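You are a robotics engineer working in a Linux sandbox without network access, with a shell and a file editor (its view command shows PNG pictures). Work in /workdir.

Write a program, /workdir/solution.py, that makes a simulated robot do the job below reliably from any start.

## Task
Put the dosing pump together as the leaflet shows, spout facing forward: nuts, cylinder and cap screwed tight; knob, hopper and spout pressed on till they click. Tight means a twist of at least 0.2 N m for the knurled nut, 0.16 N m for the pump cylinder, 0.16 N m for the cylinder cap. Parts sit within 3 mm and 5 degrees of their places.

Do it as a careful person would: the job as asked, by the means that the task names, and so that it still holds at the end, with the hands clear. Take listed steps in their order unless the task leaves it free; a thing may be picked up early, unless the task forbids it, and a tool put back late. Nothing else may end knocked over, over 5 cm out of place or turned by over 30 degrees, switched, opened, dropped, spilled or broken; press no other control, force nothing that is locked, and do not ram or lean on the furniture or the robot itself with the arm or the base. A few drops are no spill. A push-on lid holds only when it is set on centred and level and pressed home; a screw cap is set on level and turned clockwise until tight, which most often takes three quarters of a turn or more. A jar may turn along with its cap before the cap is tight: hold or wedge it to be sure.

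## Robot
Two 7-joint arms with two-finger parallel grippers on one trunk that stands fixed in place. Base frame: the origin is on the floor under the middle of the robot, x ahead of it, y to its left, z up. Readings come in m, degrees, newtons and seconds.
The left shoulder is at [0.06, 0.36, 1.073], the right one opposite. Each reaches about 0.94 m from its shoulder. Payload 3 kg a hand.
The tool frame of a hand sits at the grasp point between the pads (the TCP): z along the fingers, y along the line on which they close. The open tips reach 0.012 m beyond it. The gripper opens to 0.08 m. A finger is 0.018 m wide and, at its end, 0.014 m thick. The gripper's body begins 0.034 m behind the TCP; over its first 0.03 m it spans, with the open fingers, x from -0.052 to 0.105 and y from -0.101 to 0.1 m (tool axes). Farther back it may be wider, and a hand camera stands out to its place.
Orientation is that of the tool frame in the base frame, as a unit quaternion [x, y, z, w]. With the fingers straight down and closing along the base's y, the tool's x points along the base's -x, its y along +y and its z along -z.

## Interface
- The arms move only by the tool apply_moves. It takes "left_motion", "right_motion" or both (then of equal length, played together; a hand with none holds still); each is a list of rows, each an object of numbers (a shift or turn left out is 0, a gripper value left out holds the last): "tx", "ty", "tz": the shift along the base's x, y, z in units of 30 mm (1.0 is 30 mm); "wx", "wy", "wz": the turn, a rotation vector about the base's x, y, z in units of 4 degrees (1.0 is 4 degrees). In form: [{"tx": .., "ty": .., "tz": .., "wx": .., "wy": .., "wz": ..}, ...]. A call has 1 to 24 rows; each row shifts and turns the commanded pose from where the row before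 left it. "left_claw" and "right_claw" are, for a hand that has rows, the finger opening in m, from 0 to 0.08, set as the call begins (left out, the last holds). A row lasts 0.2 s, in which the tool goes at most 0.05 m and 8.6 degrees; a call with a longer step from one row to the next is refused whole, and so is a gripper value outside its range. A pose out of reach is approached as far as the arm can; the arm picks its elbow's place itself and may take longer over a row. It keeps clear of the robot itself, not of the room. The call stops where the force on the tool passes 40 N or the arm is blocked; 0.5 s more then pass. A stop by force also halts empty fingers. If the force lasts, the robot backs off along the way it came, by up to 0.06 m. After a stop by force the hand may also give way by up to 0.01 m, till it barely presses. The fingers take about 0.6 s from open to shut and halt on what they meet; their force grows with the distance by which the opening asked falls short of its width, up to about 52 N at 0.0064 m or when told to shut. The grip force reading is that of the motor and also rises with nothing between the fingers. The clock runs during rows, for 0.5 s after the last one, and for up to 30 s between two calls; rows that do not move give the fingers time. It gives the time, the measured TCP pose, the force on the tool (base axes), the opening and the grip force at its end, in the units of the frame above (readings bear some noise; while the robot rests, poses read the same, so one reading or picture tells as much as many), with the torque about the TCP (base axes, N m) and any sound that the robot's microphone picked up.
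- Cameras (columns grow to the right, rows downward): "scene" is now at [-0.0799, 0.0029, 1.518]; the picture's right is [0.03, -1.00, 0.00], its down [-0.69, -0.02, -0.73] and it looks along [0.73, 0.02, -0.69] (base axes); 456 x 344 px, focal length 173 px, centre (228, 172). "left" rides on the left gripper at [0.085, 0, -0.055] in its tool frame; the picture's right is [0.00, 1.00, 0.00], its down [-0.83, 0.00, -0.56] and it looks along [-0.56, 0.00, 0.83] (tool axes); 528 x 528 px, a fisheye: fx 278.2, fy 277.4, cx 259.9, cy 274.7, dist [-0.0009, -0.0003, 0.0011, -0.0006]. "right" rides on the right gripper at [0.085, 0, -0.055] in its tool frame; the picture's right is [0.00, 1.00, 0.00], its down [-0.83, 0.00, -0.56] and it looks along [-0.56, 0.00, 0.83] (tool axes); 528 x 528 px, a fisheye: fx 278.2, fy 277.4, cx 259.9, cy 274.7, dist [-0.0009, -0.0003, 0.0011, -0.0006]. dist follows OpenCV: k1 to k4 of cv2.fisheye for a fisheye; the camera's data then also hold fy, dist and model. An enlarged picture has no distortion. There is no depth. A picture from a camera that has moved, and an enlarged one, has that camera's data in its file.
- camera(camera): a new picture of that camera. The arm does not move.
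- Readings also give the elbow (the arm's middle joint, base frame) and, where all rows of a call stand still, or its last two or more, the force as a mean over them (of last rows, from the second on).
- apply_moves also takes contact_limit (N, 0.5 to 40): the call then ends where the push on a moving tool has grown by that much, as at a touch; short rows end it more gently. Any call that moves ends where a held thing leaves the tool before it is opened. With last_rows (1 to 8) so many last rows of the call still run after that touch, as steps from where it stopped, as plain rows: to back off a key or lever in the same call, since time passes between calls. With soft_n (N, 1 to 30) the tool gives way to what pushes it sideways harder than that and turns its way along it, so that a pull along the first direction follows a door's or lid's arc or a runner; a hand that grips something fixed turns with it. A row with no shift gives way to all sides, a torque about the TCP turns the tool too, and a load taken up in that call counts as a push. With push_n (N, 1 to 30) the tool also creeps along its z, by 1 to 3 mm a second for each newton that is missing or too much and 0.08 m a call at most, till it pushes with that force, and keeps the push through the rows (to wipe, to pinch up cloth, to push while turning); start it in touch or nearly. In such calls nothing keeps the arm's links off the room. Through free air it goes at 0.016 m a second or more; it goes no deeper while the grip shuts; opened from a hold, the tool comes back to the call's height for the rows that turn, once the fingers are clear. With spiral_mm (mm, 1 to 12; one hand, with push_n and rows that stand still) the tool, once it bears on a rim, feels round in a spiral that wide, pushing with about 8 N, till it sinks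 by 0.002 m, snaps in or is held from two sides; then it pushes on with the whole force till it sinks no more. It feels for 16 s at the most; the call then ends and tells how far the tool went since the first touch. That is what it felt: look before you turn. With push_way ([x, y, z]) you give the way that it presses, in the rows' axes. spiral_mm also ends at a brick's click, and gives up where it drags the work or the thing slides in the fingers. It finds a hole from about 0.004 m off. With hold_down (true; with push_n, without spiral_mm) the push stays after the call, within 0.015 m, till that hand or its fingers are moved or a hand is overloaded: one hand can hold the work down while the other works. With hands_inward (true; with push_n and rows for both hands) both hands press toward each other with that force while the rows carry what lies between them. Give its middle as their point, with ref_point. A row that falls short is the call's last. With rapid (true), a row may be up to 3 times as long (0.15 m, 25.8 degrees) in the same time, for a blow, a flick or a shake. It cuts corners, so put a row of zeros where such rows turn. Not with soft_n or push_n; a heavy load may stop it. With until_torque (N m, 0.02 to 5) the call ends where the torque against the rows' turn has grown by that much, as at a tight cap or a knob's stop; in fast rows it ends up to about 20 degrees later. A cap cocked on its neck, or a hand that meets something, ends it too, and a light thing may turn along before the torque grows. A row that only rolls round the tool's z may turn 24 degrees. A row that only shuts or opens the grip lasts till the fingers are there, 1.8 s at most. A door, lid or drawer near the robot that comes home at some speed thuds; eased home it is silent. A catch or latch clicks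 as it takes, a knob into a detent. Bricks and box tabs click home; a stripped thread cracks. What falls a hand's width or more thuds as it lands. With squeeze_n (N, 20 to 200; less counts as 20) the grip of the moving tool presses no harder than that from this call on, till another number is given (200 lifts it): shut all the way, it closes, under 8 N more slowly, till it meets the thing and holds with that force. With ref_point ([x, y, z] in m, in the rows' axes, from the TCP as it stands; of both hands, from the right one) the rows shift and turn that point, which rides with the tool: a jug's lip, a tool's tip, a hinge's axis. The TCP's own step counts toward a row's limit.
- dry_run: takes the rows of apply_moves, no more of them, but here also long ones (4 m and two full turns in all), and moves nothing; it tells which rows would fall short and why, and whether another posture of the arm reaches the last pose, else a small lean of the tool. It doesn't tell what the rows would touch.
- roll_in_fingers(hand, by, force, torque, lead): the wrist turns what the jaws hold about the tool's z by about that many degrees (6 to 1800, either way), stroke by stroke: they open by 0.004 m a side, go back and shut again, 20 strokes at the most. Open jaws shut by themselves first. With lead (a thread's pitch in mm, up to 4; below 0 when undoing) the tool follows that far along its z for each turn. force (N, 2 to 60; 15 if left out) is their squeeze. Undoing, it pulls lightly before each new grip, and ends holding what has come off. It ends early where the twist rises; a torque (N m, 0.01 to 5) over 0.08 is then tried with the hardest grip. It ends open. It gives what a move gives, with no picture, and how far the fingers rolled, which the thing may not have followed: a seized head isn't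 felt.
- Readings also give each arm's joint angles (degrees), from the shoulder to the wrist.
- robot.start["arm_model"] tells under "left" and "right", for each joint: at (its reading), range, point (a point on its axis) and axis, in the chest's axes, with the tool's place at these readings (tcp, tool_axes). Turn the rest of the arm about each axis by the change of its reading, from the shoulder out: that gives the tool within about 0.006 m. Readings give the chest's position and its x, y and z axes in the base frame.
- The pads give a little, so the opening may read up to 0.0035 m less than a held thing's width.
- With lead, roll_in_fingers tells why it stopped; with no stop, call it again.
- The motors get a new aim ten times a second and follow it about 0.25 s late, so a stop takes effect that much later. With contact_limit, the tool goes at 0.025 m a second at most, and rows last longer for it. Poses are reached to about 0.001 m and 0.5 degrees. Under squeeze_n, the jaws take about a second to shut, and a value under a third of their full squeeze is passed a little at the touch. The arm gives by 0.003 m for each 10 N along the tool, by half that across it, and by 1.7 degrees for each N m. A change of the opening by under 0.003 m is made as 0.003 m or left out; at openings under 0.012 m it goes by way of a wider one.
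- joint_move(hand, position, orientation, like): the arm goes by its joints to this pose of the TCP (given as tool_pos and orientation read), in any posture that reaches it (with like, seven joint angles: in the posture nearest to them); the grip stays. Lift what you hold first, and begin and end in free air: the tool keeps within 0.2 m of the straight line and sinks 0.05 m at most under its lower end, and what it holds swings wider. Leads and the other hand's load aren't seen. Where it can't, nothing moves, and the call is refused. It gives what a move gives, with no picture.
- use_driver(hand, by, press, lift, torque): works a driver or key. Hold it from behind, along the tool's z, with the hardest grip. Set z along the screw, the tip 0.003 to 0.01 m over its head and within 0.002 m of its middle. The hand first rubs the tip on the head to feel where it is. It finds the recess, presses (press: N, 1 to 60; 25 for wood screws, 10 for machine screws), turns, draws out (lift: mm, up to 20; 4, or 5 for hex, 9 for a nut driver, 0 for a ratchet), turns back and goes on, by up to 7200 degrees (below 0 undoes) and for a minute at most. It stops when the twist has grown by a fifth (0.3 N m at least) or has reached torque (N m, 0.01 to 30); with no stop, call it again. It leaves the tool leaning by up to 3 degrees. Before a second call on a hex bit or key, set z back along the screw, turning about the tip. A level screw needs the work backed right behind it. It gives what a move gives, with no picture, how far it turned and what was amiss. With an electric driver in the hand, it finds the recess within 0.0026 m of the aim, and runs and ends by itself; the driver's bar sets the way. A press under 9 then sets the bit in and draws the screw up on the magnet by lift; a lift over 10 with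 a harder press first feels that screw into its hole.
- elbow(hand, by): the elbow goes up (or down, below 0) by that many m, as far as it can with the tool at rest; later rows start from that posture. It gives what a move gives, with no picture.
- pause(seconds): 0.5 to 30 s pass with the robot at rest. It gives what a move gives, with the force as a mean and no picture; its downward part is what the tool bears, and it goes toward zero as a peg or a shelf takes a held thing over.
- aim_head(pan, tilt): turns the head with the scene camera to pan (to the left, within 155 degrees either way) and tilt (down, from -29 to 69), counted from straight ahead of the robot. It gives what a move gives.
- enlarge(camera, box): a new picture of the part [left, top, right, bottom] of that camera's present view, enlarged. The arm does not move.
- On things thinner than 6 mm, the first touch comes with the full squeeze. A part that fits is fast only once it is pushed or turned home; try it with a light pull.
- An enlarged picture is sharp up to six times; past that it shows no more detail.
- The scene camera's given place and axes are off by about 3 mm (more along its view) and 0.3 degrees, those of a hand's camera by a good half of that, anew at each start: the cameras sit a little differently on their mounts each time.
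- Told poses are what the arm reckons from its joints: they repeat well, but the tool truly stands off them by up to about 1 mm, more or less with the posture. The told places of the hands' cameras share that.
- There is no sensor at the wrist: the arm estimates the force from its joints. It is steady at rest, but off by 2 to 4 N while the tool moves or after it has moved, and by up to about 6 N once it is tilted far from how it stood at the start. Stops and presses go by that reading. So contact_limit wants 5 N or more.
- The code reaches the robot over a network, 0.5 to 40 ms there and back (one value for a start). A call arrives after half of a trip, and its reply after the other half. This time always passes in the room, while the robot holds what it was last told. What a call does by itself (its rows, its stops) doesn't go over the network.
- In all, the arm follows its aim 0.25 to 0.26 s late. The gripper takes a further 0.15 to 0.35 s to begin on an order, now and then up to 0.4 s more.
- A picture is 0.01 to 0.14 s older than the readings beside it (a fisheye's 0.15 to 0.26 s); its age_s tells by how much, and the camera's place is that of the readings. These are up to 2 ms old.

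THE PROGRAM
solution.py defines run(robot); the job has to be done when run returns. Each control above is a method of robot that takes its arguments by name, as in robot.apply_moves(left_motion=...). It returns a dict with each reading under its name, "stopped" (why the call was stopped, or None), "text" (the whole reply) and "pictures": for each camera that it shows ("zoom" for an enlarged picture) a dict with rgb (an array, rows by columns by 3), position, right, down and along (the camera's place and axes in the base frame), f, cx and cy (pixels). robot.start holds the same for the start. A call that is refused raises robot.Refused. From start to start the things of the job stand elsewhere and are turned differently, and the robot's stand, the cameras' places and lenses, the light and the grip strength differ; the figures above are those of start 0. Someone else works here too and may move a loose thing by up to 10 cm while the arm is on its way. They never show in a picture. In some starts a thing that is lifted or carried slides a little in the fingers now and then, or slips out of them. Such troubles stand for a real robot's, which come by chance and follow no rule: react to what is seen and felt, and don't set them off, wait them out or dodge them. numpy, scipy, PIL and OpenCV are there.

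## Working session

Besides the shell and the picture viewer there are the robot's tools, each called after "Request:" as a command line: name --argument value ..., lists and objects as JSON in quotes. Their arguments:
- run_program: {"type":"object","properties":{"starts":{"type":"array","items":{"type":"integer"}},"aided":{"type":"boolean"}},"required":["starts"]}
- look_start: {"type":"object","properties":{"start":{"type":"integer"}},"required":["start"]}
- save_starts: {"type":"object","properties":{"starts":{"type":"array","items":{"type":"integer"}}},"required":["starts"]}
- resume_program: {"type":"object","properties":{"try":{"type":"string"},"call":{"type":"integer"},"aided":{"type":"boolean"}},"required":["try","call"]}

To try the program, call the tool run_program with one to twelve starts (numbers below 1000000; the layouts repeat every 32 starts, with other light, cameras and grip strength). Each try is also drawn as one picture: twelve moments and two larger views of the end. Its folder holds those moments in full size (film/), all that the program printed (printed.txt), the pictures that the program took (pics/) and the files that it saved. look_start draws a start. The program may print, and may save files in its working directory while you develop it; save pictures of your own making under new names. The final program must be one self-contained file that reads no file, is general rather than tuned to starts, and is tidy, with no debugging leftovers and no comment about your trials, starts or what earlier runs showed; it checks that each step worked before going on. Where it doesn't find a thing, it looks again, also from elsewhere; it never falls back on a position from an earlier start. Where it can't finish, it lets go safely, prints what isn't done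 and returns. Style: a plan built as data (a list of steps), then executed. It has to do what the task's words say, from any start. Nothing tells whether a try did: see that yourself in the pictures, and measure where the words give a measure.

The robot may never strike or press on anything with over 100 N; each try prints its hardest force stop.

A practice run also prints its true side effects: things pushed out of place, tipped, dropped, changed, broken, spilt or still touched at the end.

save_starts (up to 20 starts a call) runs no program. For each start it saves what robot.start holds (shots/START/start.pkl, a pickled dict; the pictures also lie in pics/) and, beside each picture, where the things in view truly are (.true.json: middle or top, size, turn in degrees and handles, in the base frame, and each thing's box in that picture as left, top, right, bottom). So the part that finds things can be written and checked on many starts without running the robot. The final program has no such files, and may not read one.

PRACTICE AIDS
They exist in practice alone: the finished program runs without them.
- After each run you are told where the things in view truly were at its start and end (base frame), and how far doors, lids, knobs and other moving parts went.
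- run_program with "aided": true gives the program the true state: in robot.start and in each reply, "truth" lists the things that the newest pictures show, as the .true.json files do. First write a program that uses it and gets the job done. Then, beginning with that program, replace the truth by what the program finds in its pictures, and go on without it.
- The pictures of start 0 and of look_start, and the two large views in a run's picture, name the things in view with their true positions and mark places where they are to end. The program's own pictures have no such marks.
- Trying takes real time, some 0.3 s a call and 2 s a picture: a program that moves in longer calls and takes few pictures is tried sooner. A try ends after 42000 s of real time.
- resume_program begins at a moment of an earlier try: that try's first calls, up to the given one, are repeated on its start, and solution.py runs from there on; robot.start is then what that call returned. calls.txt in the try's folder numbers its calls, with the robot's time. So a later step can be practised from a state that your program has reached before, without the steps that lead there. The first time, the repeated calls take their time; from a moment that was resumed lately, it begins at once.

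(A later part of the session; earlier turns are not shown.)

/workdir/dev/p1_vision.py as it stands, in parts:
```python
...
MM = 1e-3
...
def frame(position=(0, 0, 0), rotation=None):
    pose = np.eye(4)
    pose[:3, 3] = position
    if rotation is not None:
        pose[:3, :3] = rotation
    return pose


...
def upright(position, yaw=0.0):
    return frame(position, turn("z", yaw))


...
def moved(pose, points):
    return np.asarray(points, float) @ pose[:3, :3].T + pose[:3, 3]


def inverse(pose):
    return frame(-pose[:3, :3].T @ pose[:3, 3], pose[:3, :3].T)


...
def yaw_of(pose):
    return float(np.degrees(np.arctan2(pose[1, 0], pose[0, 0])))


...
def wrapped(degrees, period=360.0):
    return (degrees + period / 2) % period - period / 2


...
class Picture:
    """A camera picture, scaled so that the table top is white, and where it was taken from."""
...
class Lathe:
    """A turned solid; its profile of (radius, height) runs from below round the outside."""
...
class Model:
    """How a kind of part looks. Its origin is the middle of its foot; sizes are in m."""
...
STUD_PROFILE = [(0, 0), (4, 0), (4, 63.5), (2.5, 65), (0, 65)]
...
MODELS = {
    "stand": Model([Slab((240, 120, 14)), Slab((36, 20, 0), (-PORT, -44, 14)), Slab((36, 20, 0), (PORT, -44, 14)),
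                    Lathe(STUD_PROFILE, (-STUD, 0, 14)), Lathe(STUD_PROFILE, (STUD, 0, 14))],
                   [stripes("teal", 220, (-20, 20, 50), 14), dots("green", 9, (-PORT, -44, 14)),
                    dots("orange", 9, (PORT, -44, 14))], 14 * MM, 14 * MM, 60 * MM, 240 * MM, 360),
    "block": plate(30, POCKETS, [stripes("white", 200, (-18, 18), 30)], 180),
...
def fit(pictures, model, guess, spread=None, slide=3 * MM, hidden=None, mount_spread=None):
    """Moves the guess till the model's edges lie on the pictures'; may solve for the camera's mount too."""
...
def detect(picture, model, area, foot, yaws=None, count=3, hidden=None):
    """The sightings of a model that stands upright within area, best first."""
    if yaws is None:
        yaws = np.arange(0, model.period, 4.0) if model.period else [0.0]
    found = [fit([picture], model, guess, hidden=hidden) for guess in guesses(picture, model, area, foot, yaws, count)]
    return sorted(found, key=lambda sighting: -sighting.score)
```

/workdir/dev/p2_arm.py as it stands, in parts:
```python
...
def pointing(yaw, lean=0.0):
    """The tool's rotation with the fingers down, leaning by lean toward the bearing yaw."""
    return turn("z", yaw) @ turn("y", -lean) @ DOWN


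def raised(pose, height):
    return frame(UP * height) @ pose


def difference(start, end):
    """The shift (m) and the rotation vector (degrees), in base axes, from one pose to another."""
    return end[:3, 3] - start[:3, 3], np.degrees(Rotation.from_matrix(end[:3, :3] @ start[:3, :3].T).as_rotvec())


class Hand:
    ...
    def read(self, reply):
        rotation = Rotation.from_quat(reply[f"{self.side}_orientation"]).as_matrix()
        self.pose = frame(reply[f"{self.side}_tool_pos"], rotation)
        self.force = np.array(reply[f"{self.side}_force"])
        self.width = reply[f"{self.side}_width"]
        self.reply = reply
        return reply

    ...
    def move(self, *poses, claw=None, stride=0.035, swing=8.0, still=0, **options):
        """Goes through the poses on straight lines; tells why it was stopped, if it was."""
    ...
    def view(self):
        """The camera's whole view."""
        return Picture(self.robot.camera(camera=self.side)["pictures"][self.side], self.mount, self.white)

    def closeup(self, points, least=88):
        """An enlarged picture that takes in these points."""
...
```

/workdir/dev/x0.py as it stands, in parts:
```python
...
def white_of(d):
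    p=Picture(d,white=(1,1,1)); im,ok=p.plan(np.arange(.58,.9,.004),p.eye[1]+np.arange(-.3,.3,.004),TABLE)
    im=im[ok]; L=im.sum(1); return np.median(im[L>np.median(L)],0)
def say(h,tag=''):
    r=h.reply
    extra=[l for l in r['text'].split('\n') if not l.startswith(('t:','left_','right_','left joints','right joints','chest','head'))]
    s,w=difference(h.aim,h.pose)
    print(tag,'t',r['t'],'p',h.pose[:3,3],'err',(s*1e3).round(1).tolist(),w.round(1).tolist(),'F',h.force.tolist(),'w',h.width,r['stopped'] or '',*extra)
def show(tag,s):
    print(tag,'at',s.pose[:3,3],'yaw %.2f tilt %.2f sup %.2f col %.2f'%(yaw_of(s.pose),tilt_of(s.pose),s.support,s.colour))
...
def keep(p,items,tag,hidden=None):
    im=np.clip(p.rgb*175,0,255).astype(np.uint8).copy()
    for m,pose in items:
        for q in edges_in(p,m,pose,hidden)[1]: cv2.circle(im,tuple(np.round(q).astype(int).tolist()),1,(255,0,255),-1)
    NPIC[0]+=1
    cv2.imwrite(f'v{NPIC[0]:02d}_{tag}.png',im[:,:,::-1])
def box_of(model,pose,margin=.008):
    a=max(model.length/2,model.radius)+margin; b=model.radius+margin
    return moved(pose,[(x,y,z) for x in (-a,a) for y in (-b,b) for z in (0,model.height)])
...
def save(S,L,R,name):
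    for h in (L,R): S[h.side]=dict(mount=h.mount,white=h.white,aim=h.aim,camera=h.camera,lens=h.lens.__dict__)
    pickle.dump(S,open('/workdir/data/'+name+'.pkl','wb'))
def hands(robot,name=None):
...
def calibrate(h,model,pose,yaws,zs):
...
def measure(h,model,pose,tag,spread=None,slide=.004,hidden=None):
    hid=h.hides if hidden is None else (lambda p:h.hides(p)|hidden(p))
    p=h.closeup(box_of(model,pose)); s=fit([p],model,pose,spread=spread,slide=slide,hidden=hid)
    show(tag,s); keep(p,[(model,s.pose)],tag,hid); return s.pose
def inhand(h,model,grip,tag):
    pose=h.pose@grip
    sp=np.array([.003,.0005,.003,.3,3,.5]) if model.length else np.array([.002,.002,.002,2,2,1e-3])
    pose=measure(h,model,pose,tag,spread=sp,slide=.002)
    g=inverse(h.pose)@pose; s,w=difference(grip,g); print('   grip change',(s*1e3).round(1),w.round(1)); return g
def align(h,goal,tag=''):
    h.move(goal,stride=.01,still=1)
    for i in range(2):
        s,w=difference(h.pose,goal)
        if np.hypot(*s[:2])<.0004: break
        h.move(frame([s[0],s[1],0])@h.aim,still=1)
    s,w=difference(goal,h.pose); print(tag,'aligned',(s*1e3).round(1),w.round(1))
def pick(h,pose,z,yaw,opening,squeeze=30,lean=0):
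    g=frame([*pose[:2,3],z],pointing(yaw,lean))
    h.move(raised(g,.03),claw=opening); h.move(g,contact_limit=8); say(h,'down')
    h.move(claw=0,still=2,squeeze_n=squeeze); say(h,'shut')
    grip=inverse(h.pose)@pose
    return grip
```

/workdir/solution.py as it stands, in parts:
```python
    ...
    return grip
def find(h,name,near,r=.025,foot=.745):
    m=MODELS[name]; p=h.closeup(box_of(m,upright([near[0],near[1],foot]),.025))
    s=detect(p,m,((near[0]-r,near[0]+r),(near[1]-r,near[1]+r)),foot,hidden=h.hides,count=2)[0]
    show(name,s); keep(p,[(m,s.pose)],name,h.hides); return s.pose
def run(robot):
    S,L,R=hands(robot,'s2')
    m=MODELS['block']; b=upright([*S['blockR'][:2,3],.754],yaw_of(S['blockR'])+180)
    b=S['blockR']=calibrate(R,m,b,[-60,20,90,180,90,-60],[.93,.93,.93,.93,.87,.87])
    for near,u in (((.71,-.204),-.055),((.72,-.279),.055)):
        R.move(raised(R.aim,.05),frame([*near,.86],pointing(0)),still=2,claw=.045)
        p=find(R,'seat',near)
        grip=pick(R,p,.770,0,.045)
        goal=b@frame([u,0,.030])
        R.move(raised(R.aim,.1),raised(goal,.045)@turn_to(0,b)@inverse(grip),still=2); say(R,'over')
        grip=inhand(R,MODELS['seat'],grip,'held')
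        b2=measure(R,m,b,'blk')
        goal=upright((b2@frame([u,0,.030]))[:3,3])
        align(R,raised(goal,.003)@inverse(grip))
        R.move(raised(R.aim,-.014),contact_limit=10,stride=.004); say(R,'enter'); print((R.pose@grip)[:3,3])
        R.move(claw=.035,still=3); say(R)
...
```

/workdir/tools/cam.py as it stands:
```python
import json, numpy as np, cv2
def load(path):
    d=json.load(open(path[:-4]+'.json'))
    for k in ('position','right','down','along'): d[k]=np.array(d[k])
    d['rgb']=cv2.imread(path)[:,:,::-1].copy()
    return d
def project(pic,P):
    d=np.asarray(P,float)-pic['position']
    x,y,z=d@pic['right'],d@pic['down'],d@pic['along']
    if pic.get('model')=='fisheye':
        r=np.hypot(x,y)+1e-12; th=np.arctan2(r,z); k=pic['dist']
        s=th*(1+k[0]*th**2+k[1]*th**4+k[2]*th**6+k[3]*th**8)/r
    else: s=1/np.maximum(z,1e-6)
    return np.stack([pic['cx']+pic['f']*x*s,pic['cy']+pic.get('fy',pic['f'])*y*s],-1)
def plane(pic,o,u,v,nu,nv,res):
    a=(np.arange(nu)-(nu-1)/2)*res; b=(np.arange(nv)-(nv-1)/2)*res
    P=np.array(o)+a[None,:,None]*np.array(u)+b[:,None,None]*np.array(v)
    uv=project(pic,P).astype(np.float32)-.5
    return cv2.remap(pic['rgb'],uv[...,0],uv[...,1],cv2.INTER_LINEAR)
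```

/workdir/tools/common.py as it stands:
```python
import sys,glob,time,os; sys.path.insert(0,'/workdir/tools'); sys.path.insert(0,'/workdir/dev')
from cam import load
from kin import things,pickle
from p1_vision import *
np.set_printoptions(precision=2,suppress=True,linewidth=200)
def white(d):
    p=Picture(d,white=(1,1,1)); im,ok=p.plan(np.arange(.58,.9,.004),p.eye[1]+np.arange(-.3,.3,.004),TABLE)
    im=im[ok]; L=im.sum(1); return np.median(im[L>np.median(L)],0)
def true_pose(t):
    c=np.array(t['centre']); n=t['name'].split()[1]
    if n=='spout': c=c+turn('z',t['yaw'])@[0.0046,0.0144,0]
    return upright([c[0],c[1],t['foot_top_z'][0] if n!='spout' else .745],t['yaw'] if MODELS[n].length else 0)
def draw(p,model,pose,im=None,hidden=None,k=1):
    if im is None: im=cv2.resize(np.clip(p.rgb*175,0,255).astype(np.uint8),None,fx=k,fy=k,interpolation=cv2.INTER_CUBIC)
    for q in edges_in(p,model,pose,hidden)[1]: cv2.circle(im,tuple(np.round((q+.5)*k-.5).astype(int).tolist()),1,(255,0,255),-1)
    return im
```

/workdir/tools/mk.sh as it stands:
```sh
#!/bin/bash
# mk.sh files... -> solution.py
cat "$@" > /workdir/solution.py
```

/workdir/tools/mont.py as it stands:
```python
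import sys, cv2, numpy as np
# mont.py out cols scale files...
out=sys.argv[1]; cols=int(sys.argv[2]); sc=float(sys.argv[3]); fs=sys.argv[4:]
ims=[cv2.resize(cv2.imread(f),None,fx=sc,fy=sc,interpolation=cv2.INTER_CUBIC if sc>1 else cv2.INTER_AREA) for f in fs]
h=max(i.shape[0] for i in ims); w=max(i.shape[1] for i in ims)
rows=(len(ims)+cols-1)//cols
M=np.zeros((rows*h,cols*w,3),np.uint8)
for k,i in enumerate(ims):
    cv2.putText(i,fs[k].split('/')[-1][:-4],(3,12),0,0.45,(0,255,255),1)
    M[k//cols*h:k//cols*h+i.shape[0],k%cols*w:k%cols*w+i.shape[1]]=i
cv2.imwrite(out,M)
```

Request:
resume_program --try "013_start0" --call 64

```text
start 0: the program ran to its end; ended at 210 s after 70 calls; force stops 0; side effects: none; picture: runs/015_start0/film.png
truly, at the start (base frame, m): pump stand middle [0.694, 0.069, 0.78], turned 60.0 degrees; valve block middle [0.712, 0.459, 0.76], turned 16.0 degrees; pump gasket middle [0.734, 0.382, 0.758], turned 16.0 degrees; valve cover middle [0.757, 0.304, 0.755], turned 16.0 degrees; valve seat middle [0.71, -0.204, 0.757], turned -82.0 degrees; valve ball middle [0.645, -0.212, 0.753], turned -82.0 degrees; valve seat middle [0.72, -0.279, 0.757], turned -82.0 degrees; valve ball middle [0.655, -0.288, 0.753], turned -82.0 degrees; pump piston middle [0.851, -0.261, 0.795], turned -82.0 degrees; knurled nut middle [0.665, -0.363, 0.754], turned -82.0 degrees; knurled nut middle [0.73, -0.354, 0.754], turned -82.0 degrees; pump cylinder middle [0.841, -0.186, 0.783], turned -82.0 degrees; cylinder cap middle [0.775, -0.195, 0.753], turned -82.0 degrees; piston knob middle [0.785, -0.27, 0.756], turned -82.0 degrees; pump hopper middle [0.861, -0.337, 0.791], turned -82.0 degrees; pump spout middle [0.793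, -0.361, 0.767], turned 8.0 degrees
truly, at the end (base frame, m): pump stand middle [0.616, 0.062, 0.78], turned 93.0 degrees; valve block middle [0.616, 0.061, 0.769], turned -88.0 degrees; pump gasket middle [0.734, 0.382, 0.758], turned 16.0 degrees; valve cover middle [0.757, 0.304, 0.755], turned 16.0 degrees; valve seat middle [0.617, 0.007, 0.788], turned -63.0 degrees; valve ball middle [0.948, -0.078, 0.748], turned -117.0 degrees; valve seat middle [0.613, 0.116, 0.778], turned -67.0 degrees; valve ball middle [0.614, 0.116, 0.78], turned -73.0 degrees; pump piston middle [0.851, -0.263, 0.795], turned -82.0 degrees; knurled nut middle [0.666, -0.367, 0.754], turned -82.0 degrees; knurled nut middle [0.731, -0.357, 0.754], turned -82.0 degrees; pump cylinder middle [0.84, -0.188, 0.783], turned -82.0 degrees; cylinder cap middle [0.775, -0.197, 0.753], turned -82.0 degrees; piston knob middle [0.786, -0.273, 0.756], turned -82.0 degrees; pump hopper middle [0.862, -0.338, 0.791], turned -82.0 degrees; pump spout middle [0.794, -0.363, 0.767], turned 8.0 degrees
55.5 p [ 0.7176 -0.2834  0.7706] err [0.2, -0.3, 0.6] [-0.1, 0.0, 0.0] F [-0.6, 0.7, 1.3] w 0.0453 
shut t 157.6 p [ 0.7171 -0.2835  0.7708] err [-0.3, -0.4, 0.8] [0.0, -0.1, 0.0] F [-0.8, 1.8, 1.5] w 0.0228 
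over t 161.6 p [0.6129 0.1152 0.8547] err [-0.0, -0.5, -0.2] [-0.0, 0.1, 0.0] F [-0.6, 2.0, -0.4] w 0.0228 
held at [0.6135 0.1121 0.8284] yaw -0.00 tilt 1.03 sup 0.27 col 0.46
   grip change [-0.3 -3.5  0.4] [-0.4 -1.1  0. ]
blk at [0.6129 0.0561 0.7534] yaw 92.46 tilt 0.01 sup 0.59 col 0.90
 aligned [-0.3  0.4 -0.2] [ 0.3  0.1 -0. ]
enter t 166.8 p [0.6103 0.1154 0.8085] err [0.0, 0.0, 0.0] [0.0, 0.0, 0.0] F [-0.3, -0.5, -2.1] w 0.0228 stopped in row 4 (right hand): the force on the tool changed by as much as was asked; the commanded pose now lies on the row's line, as far along as the tool got stopped in row 4 (right hand): the force on the tool changed by as much as was asked; the commanded pose now lies on the row's line, as far along as the tool got
[0.6104 0.1123 0.7822]
 t 168.1 p [0.6101 0.1144 0.8086] err [-0.2, -1.0, 0.1] [0.0, 0.0, 0.0] F [1.2, 0.3, -0.6] w 0.0348 
in at [0.6105 0.1113 0.7638] yaw 0.00 tilt 0.02 sup 0.45 col 1.00
ball at [ 0.6411 -0.2164  0.745 ] yaw -0.00 tilt 0.00 sup 0.72 col 0.98
down t 175.6 p [ 0.6406 -0.2166  0.7628] err [-0.5, -0.2, -0.7] [-0.2, 0.1, 0.1] F [0.1, 0.7, 0.9] w 0.0348 
shut t 177.7 p [ 0.6405 -0.216   0.7637] err [-0.6, 0.4, 0.2] [-0.1, 0.1, 0.3] F [0.8, 3.9, 1.3] w 0.0145 
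over t 180.7 p [0.6193 0.0067 0.8504] err [0.1, -0.0, -0.4] [-0.0, -0.0, -0.1] F [-1.1, 1.2, -1.1] w 0.0145 
 aligned [-0.1  0.4  5.5] [ 0.1 -0.6  0. ]
enter t 185.2 p [0.6207 0.006  0.8111] err [4.3, 0.9, 8.3] [0.2, -0.8, -0.1] F [5.4, 1.8, 13.4] w 0.0147 
[0.6215 0.0057 0.7924]
 t 187.2 p [0.6207 0.0065 0.8114] err [4.3, 1.4, 8.6] [0.2, -0.9, -0.1] F [0.7, 1.6, 0.3] w 0.0346 
ball at [ 0.6515 -0.2945  0.745 ] yaw 0.00 tilt 0.00 sup 0.75 col 0.98
down t 194.4 p [ 0.6511 -0.2954  0.7623] err [-0.4, -0.9, -1.2] [-0.3, 0.2, 0.2] F [-1.1, 1.6, 1.5] w 0.0347 
shut t 196.8 p [ 0.6511 -0.2937  0.7636] err [-0.4, 0.8, 0.1] [-0.1, 0.1, 0.0] F [0.6, 3.0, 1.6] w 0.0145 
over t 200.7 p [0.6125 0.1162 0.8493] err [-0.4, -0.7, -1.4] [0.0, 0.1, -0.0] F [0.0, 0.9, 0.3] w 0.0145 
 aligned [ 0.1 -0.2 -1.1] [ 0. -0.  0.]
enter t 203.4 p [0.6128 0.1168 0.8038] err [-0.1, -0.1, 1.1] [0.0, -0.0, 0.0] F [-2.7, 1.9, 1.0] w 0.0145 
[0.6132 0.116  0.7852]
 t 204.9 p [0.6141 0.1133 0.8037] err [1.2, -3.6, 1.0] [0.6, -0.1, 0.1] F [-4.1, -7.5, 5.4] w 0.0347
```

```bash
cd /workdir && head -16 runs/015_start0/printed.txt | cut -c1-200; ls runs/015_start0/*.png; python3 tools/mont.py /tmp/m.png 4 0.55 runs/015_start0/v0[1-8]*
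```

```text
cal at [0.6165 0.0612 0.7541] yaw 93.41 tilt 0.01 sup 0.10 col 0.80
 mount [-0.0076 -0.0039 -0.     -0.4074  0.7528  0.6647]
seat at [ 0.7072 -0.2074  0.7449] yaw 0.00 tilt 0.00 sup 0.56 col 1.00
down t 136.2 p [ 0.7065 -0.2082  0.7691] err [-0.7, -0.8, -0.9] [0.1, 0.1, 0.2] F [0.4, 0.8, 0.3] w 0.045 
shut t 138.3 p [ 0.7063 -0.2083  0.7689] err [-0.9, -0.9, -1.1] [0.1, 0.1, 0.2] F [-0.1, 0.6, 0.1] w 0.023 
over t 141.7 p [0.6182 0.0047 0.8523] err [-0.7, -0.7, -0.7] [-0.1, -0.0, 0.3] F [0.1, 0.7, -0.7] w 0.022 
held at [0.6198 0.0076 0.8293] yaw 0.34 tilt 1.20 sup 0.09 col 0.20
   grip change [-0.7  2.  -1. ] [1.1 0.2 0. ]
blk at [0.6141 0.0588 0.7536] yaw 92.55 tilt 0.01 sup 0.81 col 1.00
 aligned [0.3 0.3 7.8] [ 0.2 -1.1  0.3]
enter t 146.8 p [0.6162 0.0014 0.8149] err [0.0, 0.0, 0.0] [0.0, 0.0, 0.0] F [1.2, 0.6, 0.4] w 0.0223 stopped in row 4 (right hand): the force on the tool changed by as much as was asked; the commande
[0.6184 0.0048 0.792 ]
 t 148.2 p [0.6151 0.0049 0.816 ] err [-1.1, 3.5, 1.1] [0.2, -0.1, 0.2] F [-2.7, 6.9, -0.4] w 0.0347 
in at [0.6165 0.0041 0.7711] yaw -0.00 tilt 0.01 sup 0.22 col 0.91
seat at [ 0.7174 -0.2831  0.7449] yaw 0.00 tilt 0.00 sup 0.55 col 1.00
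down t 155.5 p [ 0.7176 -0.2834  0.7706] err [0.2, -0.3, 0.6] [-0.1, 0.0, 0.0] F [-0.6, 0.7, 1.3] w 0.0453 
runs/015_start0/film.png
runs/015_start0/v01_cal.png
runs/015_start0/v02_seat.png
runs/015_start0/v03_held.png
runs/015_start0/v04_blk.png
runs/015_start0/v05_in.png
runs/015_start0/v06_seat.png
runs/015_start0/v07_held.png
runs/015_start0/v08_blk.png
runs/015_start0/v09_in.png
runs/015_start0/v10_ball.png
runs/015_start0/v11_ball.png
```

View /tmp/m.png

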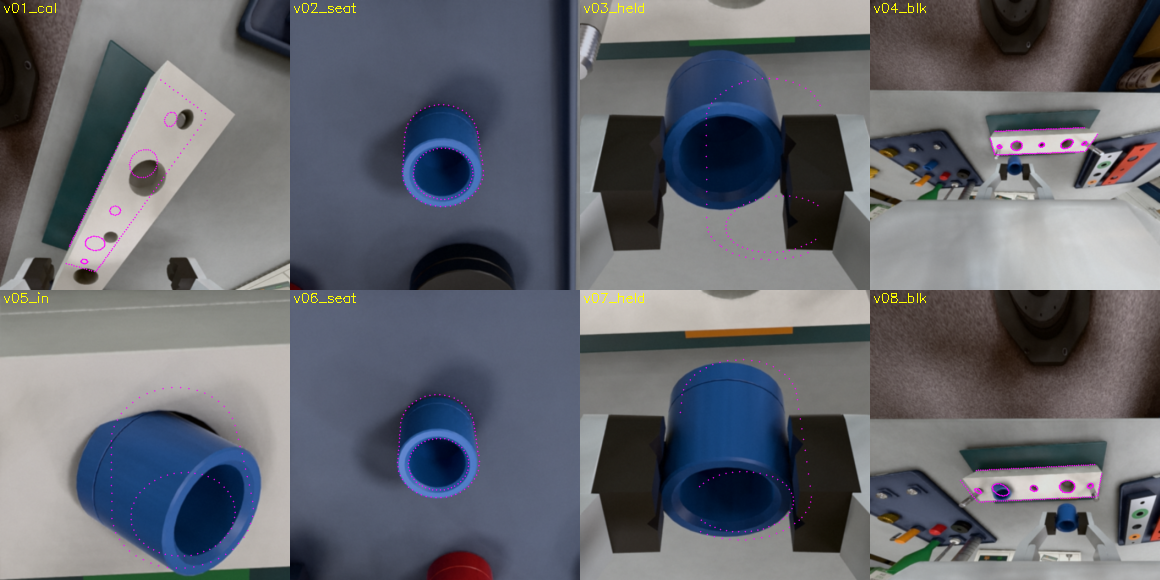

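```bash
cd /workdir && python3 - <<'E'
import sys; sys.path.insert(0,'/workdir/tools')
from common import *
S=pickle.load(open('/workdir/data/s2.pkl','rb'))
fs=sorted(glob.glob('/workdir/runs/015_start0/pics/*zoom.png'))[:6]
b=upright([*S['blockR'][:2,3],.754],yaw_of(S['blockR'])+180)
print(S['right']['white'])
out=[]
for f in fs:
    d=load(f); p=Picture(d,np.zeros(6),S['right']['white'])
    s=fit([p],MODELS['block'],b,slide=.005)
    print(f[-12:],d['age_s'],s.pose[:3,3]*1000,yaw_of(s.pose),s.support)
    out.append(cv2.resize(draw(p,MODELS['block'],b),None,fx=.6,fy=.6,interpolation=cv2.INTER_AREA))
cv2.imwrite('/tmp/m.png',np.vstack([np.hstack(out[:3]),np.hstack(out[3:])])[:,:,::-1])
E
sed -n '64,80p' runs/015_start0/calls.txt | tr '\n' ';'
```

```text
[201.61 192.3  175.03]
088_zoom.png 0.18 [620.68  62.93 753.92] 93.56641017348608 0.2254396381700604
090_zoom.png 0.192 [621.65  61.63 754.01] 92.81035756395879 0.05796044597972741
092_zoom.png 0.204 [612.7   55.28 754.  ] 92.64931717631882 0.21612961649518558
095_zoom.png 0.183 [612.21  64.11 754.  ] 92.2267396158408 0.06531144426136132
097_zoom.png 0.186 [611.75  65.14 753.93] 94.7469400434205 0.06831529558850546
100_zoom.png 0.204 [622.31  62.59 754.06] 93.73176251209313 0.23216041891886474
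64 108.6 s camera;65 109.7 s pause;66 112.4 s apply_moves;67 112.4 s enlarge;68 115.4 s apply_moves;69 115.4 s enlarge;70 118.2 s apply_moves;71 118.2 s enlarge;72 121.5 s apply_moves;73 121.5 s enlarge;74 124.9 s apply_moves;75 124.9 s enlarge;76 129.7 s apply_moves;77 129.7 s enlarge;78 133.2 s apply_moves;79 133.2 s enlarge;80 134.4 s apply_moves;
```

View /tmp/m.png

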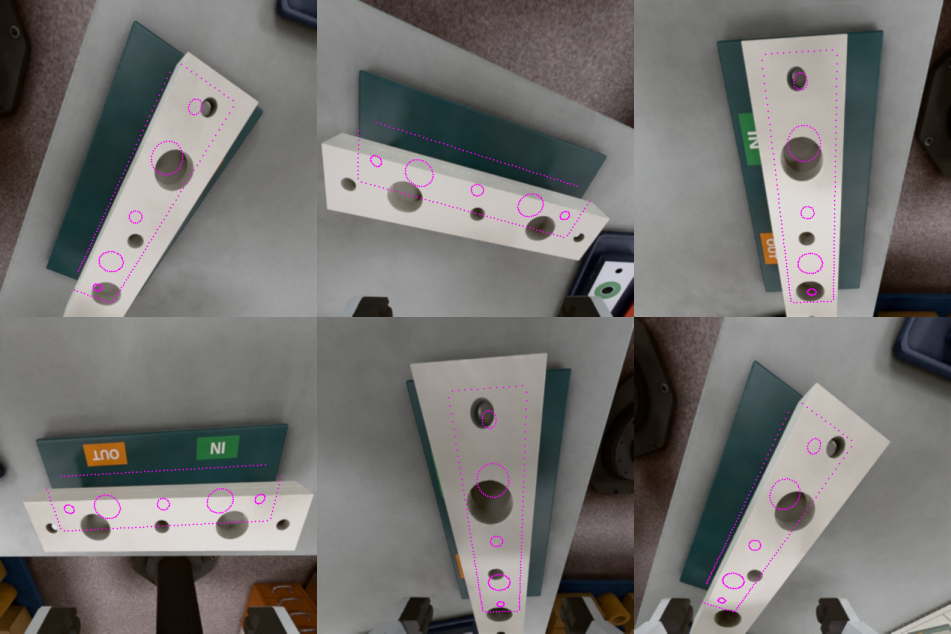

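```bash
cd /workdir && python3 - <<'E'
s=open('dev/x0.py').read()
s=s.replace("""    print(tag,'t',r['t'],'p',h.pose[:3,3],'err',(s*1e3).round(1).tolist(),w.round(1).tolist(),'F',h.force.tolist(),'w',h.width,r['stopped'] or '',*extra)""",
"""    print(tag,'p',h.pose[:3,3],'e',(s*1e3).round(1).tolist(),'F',h.force.tolist(),'w',h.width,*[e.split(';')[0][:150] for e in extra])""")
s+='''
def find(h,name,near,r=.025,foot=.745):
    m=MODELS[name]; p=h.closeup(box_of(m,upright([near[0],near[1],foot]),.025))
    s=detect(p,m,((near[0]-r,near[0]+r),(near[1]-r,near[1]+r)),foot,hidden=h.hides,count=2)[0]
    show(name,s); keep(p,[(m,s.pose)],name,h.hides); return s.pose
def plate_on(L,S,name,foot,z,squeeze,flip=False):
    m=MODELS[name]; b=S[name]; y=wrapped(yaw_of(b),180); b=upright(b[:3,3],yaw_of(b))
    L.move(raised(L.aim,.06),frame([*b[:2,3],.90],pointing(y)),claw=.07,still=2)
    b=measure(L,m,b,name)
    grip=pick(L,b,z,y,.07,squeeze)
    L.move(raised(L.aim,.11),still=2)
    st=S['stand']; ty=yaw_of(st)-(0 if flip else 180)
    goal=upright([*st[:2,3],foot],ty)
    L.move(raised(goal,.84-foot)@inverse(grip),still=2)
    grip=inhand(L,m,grip,'held')
    align(L,raised(goal,.824-foot)@inverse(grip))
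    L.move(raised(L.aim,foot-.824-.005),contact_limit=16,stride=.005); say(L,'down'); print((L.pose@grip)[:3,3])
    return grip,goal
'''
open('dev/x0.py','w').write(s)
E
cat > dev/x4.py <<'E'
def run(robot):
    S,L,R=hands(robot,'s1'); m=MODELS['block']
    S['stand']=upright([.6174,.058,.74],93.07)
    grip,goal=plate_on(L,S,'block',.754,.765,40)
    L.move(claw=.075,still=3); L.move(raised(L.aim,.11),still=2)
    S['block']=measure(L,m,goal,'placed',spread=np.array([.003,.003,.003,1,1,2]))
    L.move(frame([.6,.4,1.0],pointing(0)))
    R.white=white_of(robot.camera(camera='right')['pictures']['right'])
    R.move(frame([*goal[:2,3],1.0],pointing(0)))
    b=upright(goal[:3,3],yaw_of(goal)+180)
    b=S['blockR']=calibrate(R,m,b,[-60,20,90,180,90,-60],[.93,.93,.93,.93,.87,.87])
    for near,u in (((.71,-.204),-.055),((.72,-.279),.055)):
        R.move(raised(R.aim,.05),frame([*near,.86],pointing(0)),still=2,claw=.045)
        p=find(R,'seat',near)
        grip=pick(R,p,.770,0,.045)
        goal=upright((b@frame([u,0,.030]))[:3,3])
        R.move(raised(R.aim,.1),raised(goal,.045)@inverse(grip),still=2)
        grip=inhand(R,MODELS['seat'],grip,'held')
        b2=measure(R,m,b,'blk')
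        goal=upright((b2@frame([u,0,.030]))[:3,3])
        align(R,raised(goal,.003)@inverse(grip))
        R.move(raised(R.aim,-.014),contact_limit=10,stride=.004); say(R,'enter'); print((R.pose@grip)[:3,3])
        R.move(claw=.035,still=3)
        R.move(raised(R.aim,.05),still=2)
        measure(R,MODELS['seat'],raised(goal,-.018),'in',spread=np.array([.0003,.0003,.005,.1,.1,.001]))
    for near,u in (((.645,-.212),-.055),((.655,-.288),.055)):
        R.move(raised(R.aim,.05),frame([*near,.86],pointing(0)),still=2,claw=.035)
        p=find(R,'ball',near)
        grip=pick(R,p,.7635,0,.035,20)
        goal=upright((b@frame([u,0,.036]))[:3,3])
        R.move(raised(R.aim,.1),raised(goal,.045)@inverse(grip),still=2); say(R,'over')
        keep(R.closeup(box_of(MODELS['ball'],R.pose@grip)),[],'ball')
        align(R,raised(goal,.003)@inverse(grip))
        R.move(raised(R.aim,-.006),contact_limit=10,stride=.004); say(R,'enter'); print((R.pose@grip)[:3,3])
        R.move(claw=.025,still=3)
        R.move(raised(R.aim,.05),still=2)
        keep(R.closeup(box_of(MODELS['seat'],raised(goal,-.02))),[],'ballin')
    R.move(raised(R.aim,.05),frame([.6,-.3,1.0],pointing(0)))
    save(S,L,R,'s3')
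E
tools/mk.sh dev/p1_vision.py dev/p2_arm.py dev/x0.py dev/x4.py
```

```text
(no output)
```

Request:
resume_program --try "011_start0" --call 28

```text
start 0: the program ran to its end; ended at 185 s after 85 calls; force stops 0; side effects: none; picture: runs/016_start0/film.png
truly, at the start (base frame, m): pump stand middle [0.694, 0.069, 0.78], turned 60.0 degrees; valve block middle [0.712, 0.459, 0.76], turned 16.0 degrees; pump gasket middle [0.734, 0.382, 0.758], turned 16.0 degrees; valve cover middle [0.757, 0.304, 0.755], turned 16.0 degrees; valve seat middle [0.71, -0.204, 0.757], turned -82.0 degrees; valve ball middle [0.645, -0.212, 0.753], turned -82.0 degrees; valve seat middle [0.72, -0.279, 0.757], turned -82.0 degrees; valve ball middle [0.655, -0.288, 0.753], turned -82.0 degrees; pump piston middle [0.851, -0.261, 0.795], turned -82.0 degrees; knurled nut middle [0.665, -0.363, 0.754], turned -82.0 degrees; knurled nut middle [0.73, -0.354, 0.754], turned -82.0 degrees; pump cylinder middle [0.841, -0.186, 0.783], turned -82.0 degrees; cylinder cap middle [0.775, -0.195, 0.753], turned -82.0 degrees; piston knob middle [0.785, -0.27, 0.756], turned -82.0 degrees; pump hopper middle [0.861, -0.337, 0.791], turned -82.0 degrees; pump spout middle [0.793, -0.361, 0.767], turned 8.0 degrees
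truly, at the end (base frame, m): pump stand middle [0.617, 0.059, 0.78], turned 93.0 degrees; valve block middle [0.617, 0.059, 0.769], turned -87.0 degrees; pump gasket middle [0.734, 0.382, 0.758], turned 16.0 degrees; valve cover middle [0.757, 0.304, 0.755], turned 16.0 degrees; valve seat middle [0.62, 0.005, 0.778], turned -79.0 degrees; valve ball middle [0.619, 0.005, 0.78], turned -85.0 degrees; valve seat middle [0.615, 0.114, 0.778], turned -78.0 degrees; valve ball middle [0.614, 0.114, 0.78], turned -83.0 degrees; pump piston middle [0.851, -0.261, 0.795], turned -83.0 degrees; knurled nut middle [0.664, -0.362, 0.754], turned -83.0 degrees; knurled nut middle [0.73, -0.353, 0.754], turned -83.0 degrees; pump cylinder middle [0.841, -0.186, 0.783], turned -83.0 degrees; cylinder cap middle [0.775, -0.194, 0.753], turned -83.0 degrees; piston knob middle [0.785, -0.269, 0.756], turned -83.0 degrees; pump hopper middle [0.86, -0.336, 0.791], turned -83.0 degrees; pump spout middle [0.792, -0.36, 0.767], turned 7.0 degrees
 -0.3 -0.2]
 aligned [-0.3  0.6 -0.5] [0.1 0.  0.1]
down p [0.6177 0.0553 0.7732] e [2.3, 0.5, 4.9] F [-1.0, 0.5, 5.5] w 0.048
[0.6177 0.0576 0.7539]
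placed at [0.6179 0.0578 0.7544] yaw -87.04 tilt 0.14 sup 0.87 col 1.00
cal at [0.6178 0.0589 0.754 ] yaw 93.03 tilt 0.05 sup 0.85 col 1.00
 mount [ 0.0004  0.0002 -0.0008 -0.0719  0.0168  0.0122]
seat at [ 0.7106 -0.2022  0.745 ] yaw 0.00 tilt 0.00 sup 0.66 col 1.00
down p [ 0.7111 -0.202   0.7694] e [0.5, 0.2, -0.6] F [-0.9, 0.9, 1.6] w 0.045
shut p [ 0.711  -0.202   0.7694] e [0.4, 0.2, -0.6] F [-0.9, 0.7, 1.8] w 0.0231
held at [0.6227 0.0056 0.8282] yaw 0.01 tilt 2.69 sup 0.66 col 1.00
   grip change [-1.3  1.4  0.1] [ 0.4 -2.7  0. ]
blk at [0.6178 0.0594 0.7541] yaw 92.98 tilt 0.05 sup 0.89 col 1.00
 aligned [ 0.1  0.1 -1.2] [ 0.3 -0.1  0.1]
enter p [0.6214 0.0047 0.7993] e [0.4, 1.6, 1.6] F [-0.8, 2.0, 4.9] w 0.0231
[0.6212 0.006  0.7748]
in at [0.6207 0.0051 0.7635] yaw -0.00 tilt 0.03 sup 0.45 col 1.00
seat at [ 0.7207 -0.2775  0.745 ] yaw 0.00 tilt 0.00 sup 0.65 col 1.00
down p [ 0.7208 -0.2775  0.7688] e [0.1, -0.0, -1.2] F [-0.7, 0.2, 1.1] w 0.0451
shut p [ 0.7208 -0.2774  0.7689] e [0.1, 0.1, -1.1] F [-1.4, -0.8, 0.1] w 0.0231
held at [0.6159 0.1154 0.8277] yaw 0.23 tilt 2.54 sup 0.67 col 1.00
   grip change [-1.1  0.9  0.2] [ 0.4 -2.5 -0. ]
blk at [0.6177 0.0598 0.7541] yaw 92.88 tilt 0.05 sup 0.87 col 0.97
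 aligned [-0.3 -0.4 -0.6] [-0.1 -0.   0.4]
enter p [0.6158 0.1129 0.7997] e [1.0, 0.2, 2.6] F [-0.5, -2.6, 6.4] w 0.023
[0.6157 0.1141 0.7756]
in at [0.615  0.1155 0.7643] yaw -0.00 tilt 0.03 sup 0.41 col 1.00
ball at [ 0.6442 -0.2111  0.745 ] yaw -0.00 tilt 0.00 sup 0.75 col 0.99
down p [ 0.6447 -0.2102  0.7636] e [0.5, 0.9, 0.1] F [1.9, 0.1, 1.1] w 0.0351
shut p [ 0.6447 -0.2106  0.7625] e [0.5, 0.5, -1.0] F [0.4, 0.0, 0.5] w 0.0146
over p [0.6217 0.0056 0.852 ] e [0.5, 1.1, -0.6] F [-0.8, 1.2, -0.6] w 0.0146
 aligned [ 0.2  0.3 -0.6] [ 0. -0. -0.]
enter p [0.6213 0.0051 0.8037] e [0.1, 0.6, -0.9] F [0.8, 0.7, 0.4] w 0.0146
[0.6208 0.0046 0.7862]
ball at [ 0.6543 -0.286   0.745 ] yaw 0.00 tilt 0.00 sup 0.79 col 1.00
down p [ 0.6544 -0.2862  0.7622] e [0.1, -0.2, -1.3] F [-0.8, 2.2, 0.1] w 0.0346
shut p [ 0.6544 -0.2853  0.7624] e [0.1, 0.7, -1.1] F [0.3, 1.9, -1.3] w 0.0146
over p [0.6142 0.1154 0.8517] e [-0.8, 0.9, -0.7] F [-0.3, -0.4, -2.2] w 0.0146
 aligned [ 0.1 -0.2 -0.8] [-0. -0.  0.]
enter p [0.6151 0.1144 0.8031] e [0.0, 0.8, -1.3] F [-1.6, 0.3, 0.3] w 0.0146
[0.615  0.1137 0.7857]
```

```bash
cd /workdir && cat > dev/x5.py <<'E'
def run(robot):
    S,L,R=hands(robot,'s3')
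    S['stand']=upright(S['block'][:3,3],yaw_of(S['block'])+180)
    grip,goal=plate_on(L,S,'gasket',.784+.005,.765,20)
    keep(L.view(),[],'g')
    L.move(claw=.07,still=3); L.move(raised(L.aim,.11),still=2)
    measure(L,MODELS['gasket'],raised(goal,-.005),'placed',spread=np.array([.003,.003,.003,1,1,2]))
    grip,goal=plate_on(L,S,'cover',.787,.762,40,flip=True)
    L.move(claw=.07,still=3); L.move(raised(L.aim,.11),still=2)
    S['cover']=measure(L,MODELS['cover'],goal,'placed',spread=np.array([.003,.003,.003,1,1,2]))
    L.move(frame([.6,.4,1.0],pointing(0)))
    save(S,L,R,'s4')
E
tools/mk.sh dev/p1_vision.py dev/p2_arm.py dev/x0.py dev/x5.py; python3 - <<'E'
import pickle,sys
sys.path.insert(0,'/workdir/tools')
from common import *
S=pickle.load(open('/workdir/data/s3.pkl','rb'))
print(yaw_of(S['cover']),yaw_of(S['gasket']),yaw_of(S['block']))
E
tail -1 runs/016_start0/calls.txt
```

```text
16.07021731614996 16.17564618552634 -87.0426230397601
113 184.6 s apply_moves
```

```bash
cd /workdir && python3 - <<'E'
s=open('dev/x0.py').read()
s=s.replace("y=wrapped(yaw_of(b),180); b=upright(b[:3,3],yaw_of(b))\n    L.move(raised(L.aim,.06),frame","y=wrapped(yaw_of(b),180); b=upright(b[:3,3],yaw_of(b))\n    if flip: y-=180\n    L.move(raised(L.aim,.06),frame([*b[:2,3],.95],pointing(-80)),frame")
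open('dev/x0.py','w').write(s)
E
tools/mk.sh dev/p1_vision.py dev/p2_arm.py dev/x0.py dev/x5.py
```

```text
(no output)
```

Request:
resume_program --try "016_start0" --call 113

```text
start 0: the program ran to its end; ended at 235 s after 33 calls; force stops 0; side effects: none; picture: runs/017_start0/film.png
truly, at the start (base frame, m): pump stand middle [0.694, 0.069, 0.78], turned 60.0 degrees; valve block middle [0.712, 0.459, 0.76], turned 16.0 degrees; pump gasket middle [0.734, 0.382, 0.758], turned 16.0 degrees; valve cover middle [0.757, 0.304, 0.755], turned 16.0 degrees; valve seat middle [0.71, -0.204, 0.757], turned -82.0 degrees; valve ball middle [0.645, -0.212, 0.753], turned -82.0 degrees; valve seat middle [0.72, -0.279, 0.757], turned -82.0 degrees; valve ball middle [0.655, -0.288, 0.753], turned -82.0 degrees; pump piston middle [0.851, -0.261, 0.795], turned -82.0 degrees; knurled nut middle [0.665, -0.363, 0.754], turned -82.0 degrees; knurled nut middle [0.73, -0.354, 0.754], turned -82.0 degrees; pump cylinder middle [0.841, -0.186, 0.783], turned -82.0 degrees; cylinder cap middle [0.775, -0.195, 0.753], turned -82.0 degrees; piston knob middle [0.785, -0.27, 0.756], turned -82.0 degrees; pump hopper middle [0.861, -0.337, 0.791], turned -82.0 degrees; pump spout middle [0.793, -0.361, 0.767], turned 8.0 degrees
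truly, at the end (base frame, m): pump stand middle [0.617, 0.059, 0.78], turned 93.0 degrees; valve block middle [0.617, 0.059, 0.769], turned -87.0 degrees; pump gasket middle [0.616, 0.059, 0.789], turned -87.0 degrees; valve cover middle [0.623, 0.061, 0.825], turned 94.0 degrees; valve seat middle [0.62, 0.005, 0.778], turned -79.0 degrees; valve ball middle [0.621, 0.005, 0.78], turned -83.0 degrees; valve seat middle [0.615, 0.114, 0.778], turned -76.0 degrees; valve ball middle [0.615, 0.114, 0.78], turned -82.0 degrees; pump piston middle [0.851, -0.261, 0.795], turned -83.0 degrees; knurled nut middle [0.665, -0.363, 0.754], turned -82.0 degrees; knurled nut middle [0.73, -0.354, 0.754], turned -82.0 degrees; pump cylinder middle [0.841, -0.186, 0.783], turned -83.0 degrees; cylinder cap middle [0.775, -0.194, 0.753], turned -82.0 degrees; piston knob middle [0.785, -0.27, 0.756], turned -82.0 degrees; pump hopper middle [0.861, -0.337, 0.791], turned -83.0 degrees; pump spout middle [0.792, -0.36, 0.767], turned 8.0 degrees
gasket at [0.7349 0.3817 0.7573] yaw 16.15 tilt 0.00 sup 0.88 col 1.00
down p [0.7361 0.3833 0.7658] e [1.2, 1.6, 0.8] F [0.1, -2.1, 0.3] w 0.07
shut p [0.7366 0.3834 0.7653] e [1.7, 1.7, 0.3] F [-0.4, -2.0, 0.3] w 0.0474
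held at [0.621  0.0596 0.84  ] yaw -87.06 tilt 0.22 sup 0.77 col 0.98
   grip change [0.6 1.3 0.1] [-0.1 -0.  -0.1]
 aligned [ 0.1 -0.3 -0.4] [-0.2 -0.1 -0.3]
down p [0.6179 0.0546 0.8265] e [0.0, 0.0, 0.0] F [0.8, -1.7, -0.1] w 0.0471 stopped in row 4 (left hand): the force on the tool changed by as much as was asked
[0.6179 0.0573 0.8184]
placed at [0.6136 0.0569 0.7876] yaw -87.93 tilt 1.21 sup 0.26 col 0.97
cover at [0.7579 0.304  0.7452] yaw 16.26 tilt 0.00 sup 0.73 col 0.96
down p [0.7577 0.3047 0.7644] e [-0.2, 0.7, 2.4] F [0.4, -1.4, 3.5] w 0.0701
shut p [0.7577 0.3031 0.7644] e [-0.2, -0.9, 2.4] F [0.2, -3.8, 4.6] w 0.0479
held at [0.6189 0.0579 0.8366] yaw 93.12 tilt 0.40 sup 0.80 col 0.64
   grip change [-0.6  1.4  3.5] [ 0.1  0.  -0. ]
 aligned [0.6 0.3 0.4] [0.2 0.3 0.2]
down p [0.6181 0.0572 0.8451] e [0.0, 0.0, 0.0] F [0.3, -1.5, -2.8] w 0.0478 stopped in row 4 (left hand): the force on the tool changed by as much as was asked
[0.6188 0.0571 0.8224]
placed at [0.6191 0.0604 0.7862] yaw 93.64 tilt 0.18 sup 0.18 col 0.35
```

```bash
cd /workdir && ls runs/017_start0/*.png | tr '\n' ' '; python3 tools/mont.py /tmp/m.png 3 0.75 runs/017_start0/v0[2-7]*
```

```text
runs/017_start0/film.png runs/017_start0/v01_gasket.png runs/017_start0/v02_held.png runs/017_start0/v03_g.png runs/017_start0/v04_placed.png runs/017_start0/v05_cover.png runs/017_start0/v06_held.png runs/017_start0/v07_placed.png 
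```

View /tmp/m.png

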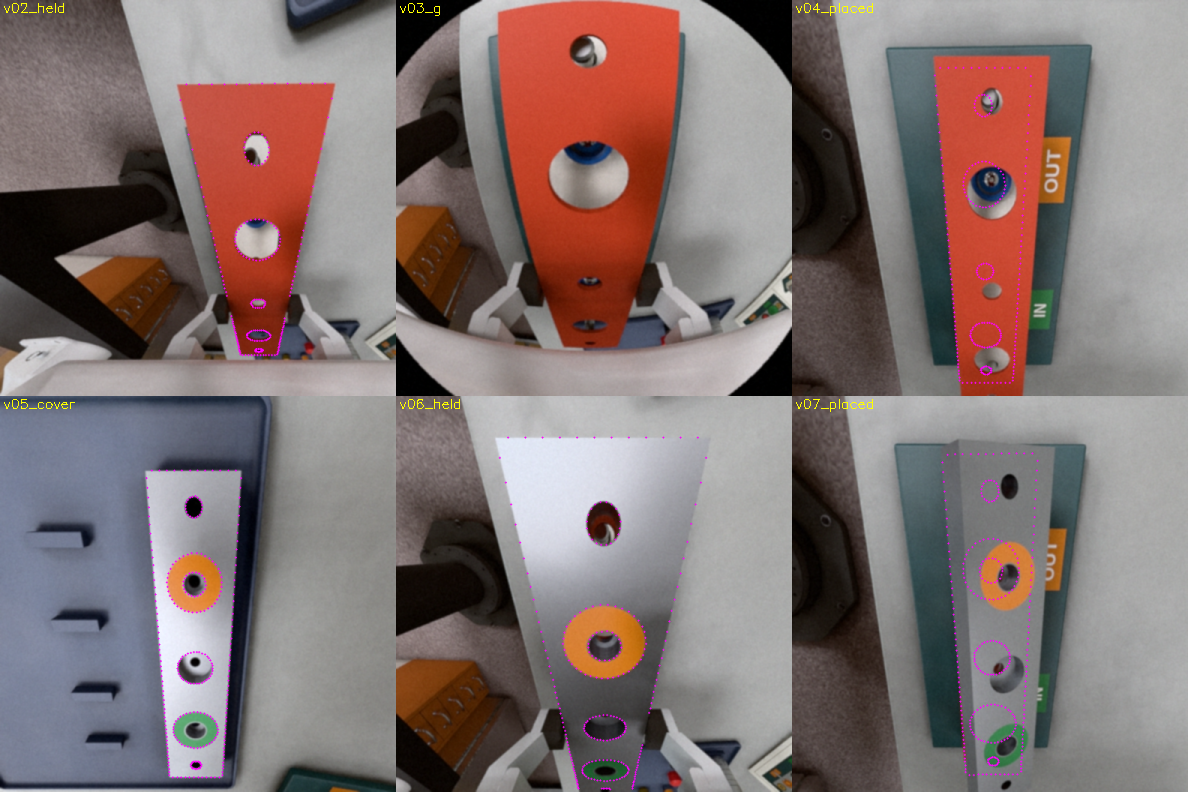

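```bash
cd /workdir && cat > dev/x6.py <<'E'
STUDM=Model([Lathe(STUD_PROFILE)],[],.065,.065,.004)
def run(robot):
    S,L,R=hands(robot,'s3'); m=MODELS['gasket']
    bl=S['block']
    L.move(frame([*bl[:2,3],.90],pointing(-87)),still=2)
    bl=measure(L,MODELS['block'],bl,'blk')
    s=moved(bl,[-.093,0,.06])
    Q=pointing(0,25); L.move(frame(s-Q@[.085,0,-.055]-Q@[-.56,0,.83]*.075,Q),still=2)
    keep(L.closeup(s),[],'stud')
    b=S['gasket']; y=yaw_of(b)
    L.move(raised(L.aim,.1),frame([*b[:2,3],.90],pointing(y)),claw=.07,still=2)
    b=measure(L,m,b,'g'); grip=pick(L,b,.765,y,.07,20)
    L.move(raised(L.aim,.11),still=2)
    goal=upright([*bl[:2,3],.824],yaw_of(bl))
    L.move(raised(goal,.02)@inverse(grip),raised(goal,.0)@inverse(grip),still=2)
    grip=inhand(L,m,grip,'held')
    S['grip'],S['goal']=grip,goal
    save(S,L,R,'s4'); robot.pause(seconds=.5)
    for dx,dy in [(0,0),(.7,0),(1.4,0),(2.1,0),(-.7,0),(-1.4,0),(-2.1,0),(0,.7),(0,1.4),(0,2.1),(0,-.7),(0,-1.4),(0,-2.1)]:
        L.move(frame([dx*MM,dy*MM,0])@goal@inverse(grip),still=1); s,w=difference(goal,L.pose@grip)
        L.move(raised(L.aim,-.015),contact_limit=8,stride=.003)
        print(dx,dy,(s*1e3).round(1),w.round(2),'z %.4f'%(L.pose@grip)[2,3],L.force,bool(L.reply['stopped']))
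        L.move(raised(L.aim,.824-(L.pose@grip)[2,3]),stride=.005)
    inhand(L,m,grip,'held')
E
tools/mk.sh dev/p1_vision.py dev/p2_arm.py dev/x0.py dev/x6.py
```

```text
(no output)
```

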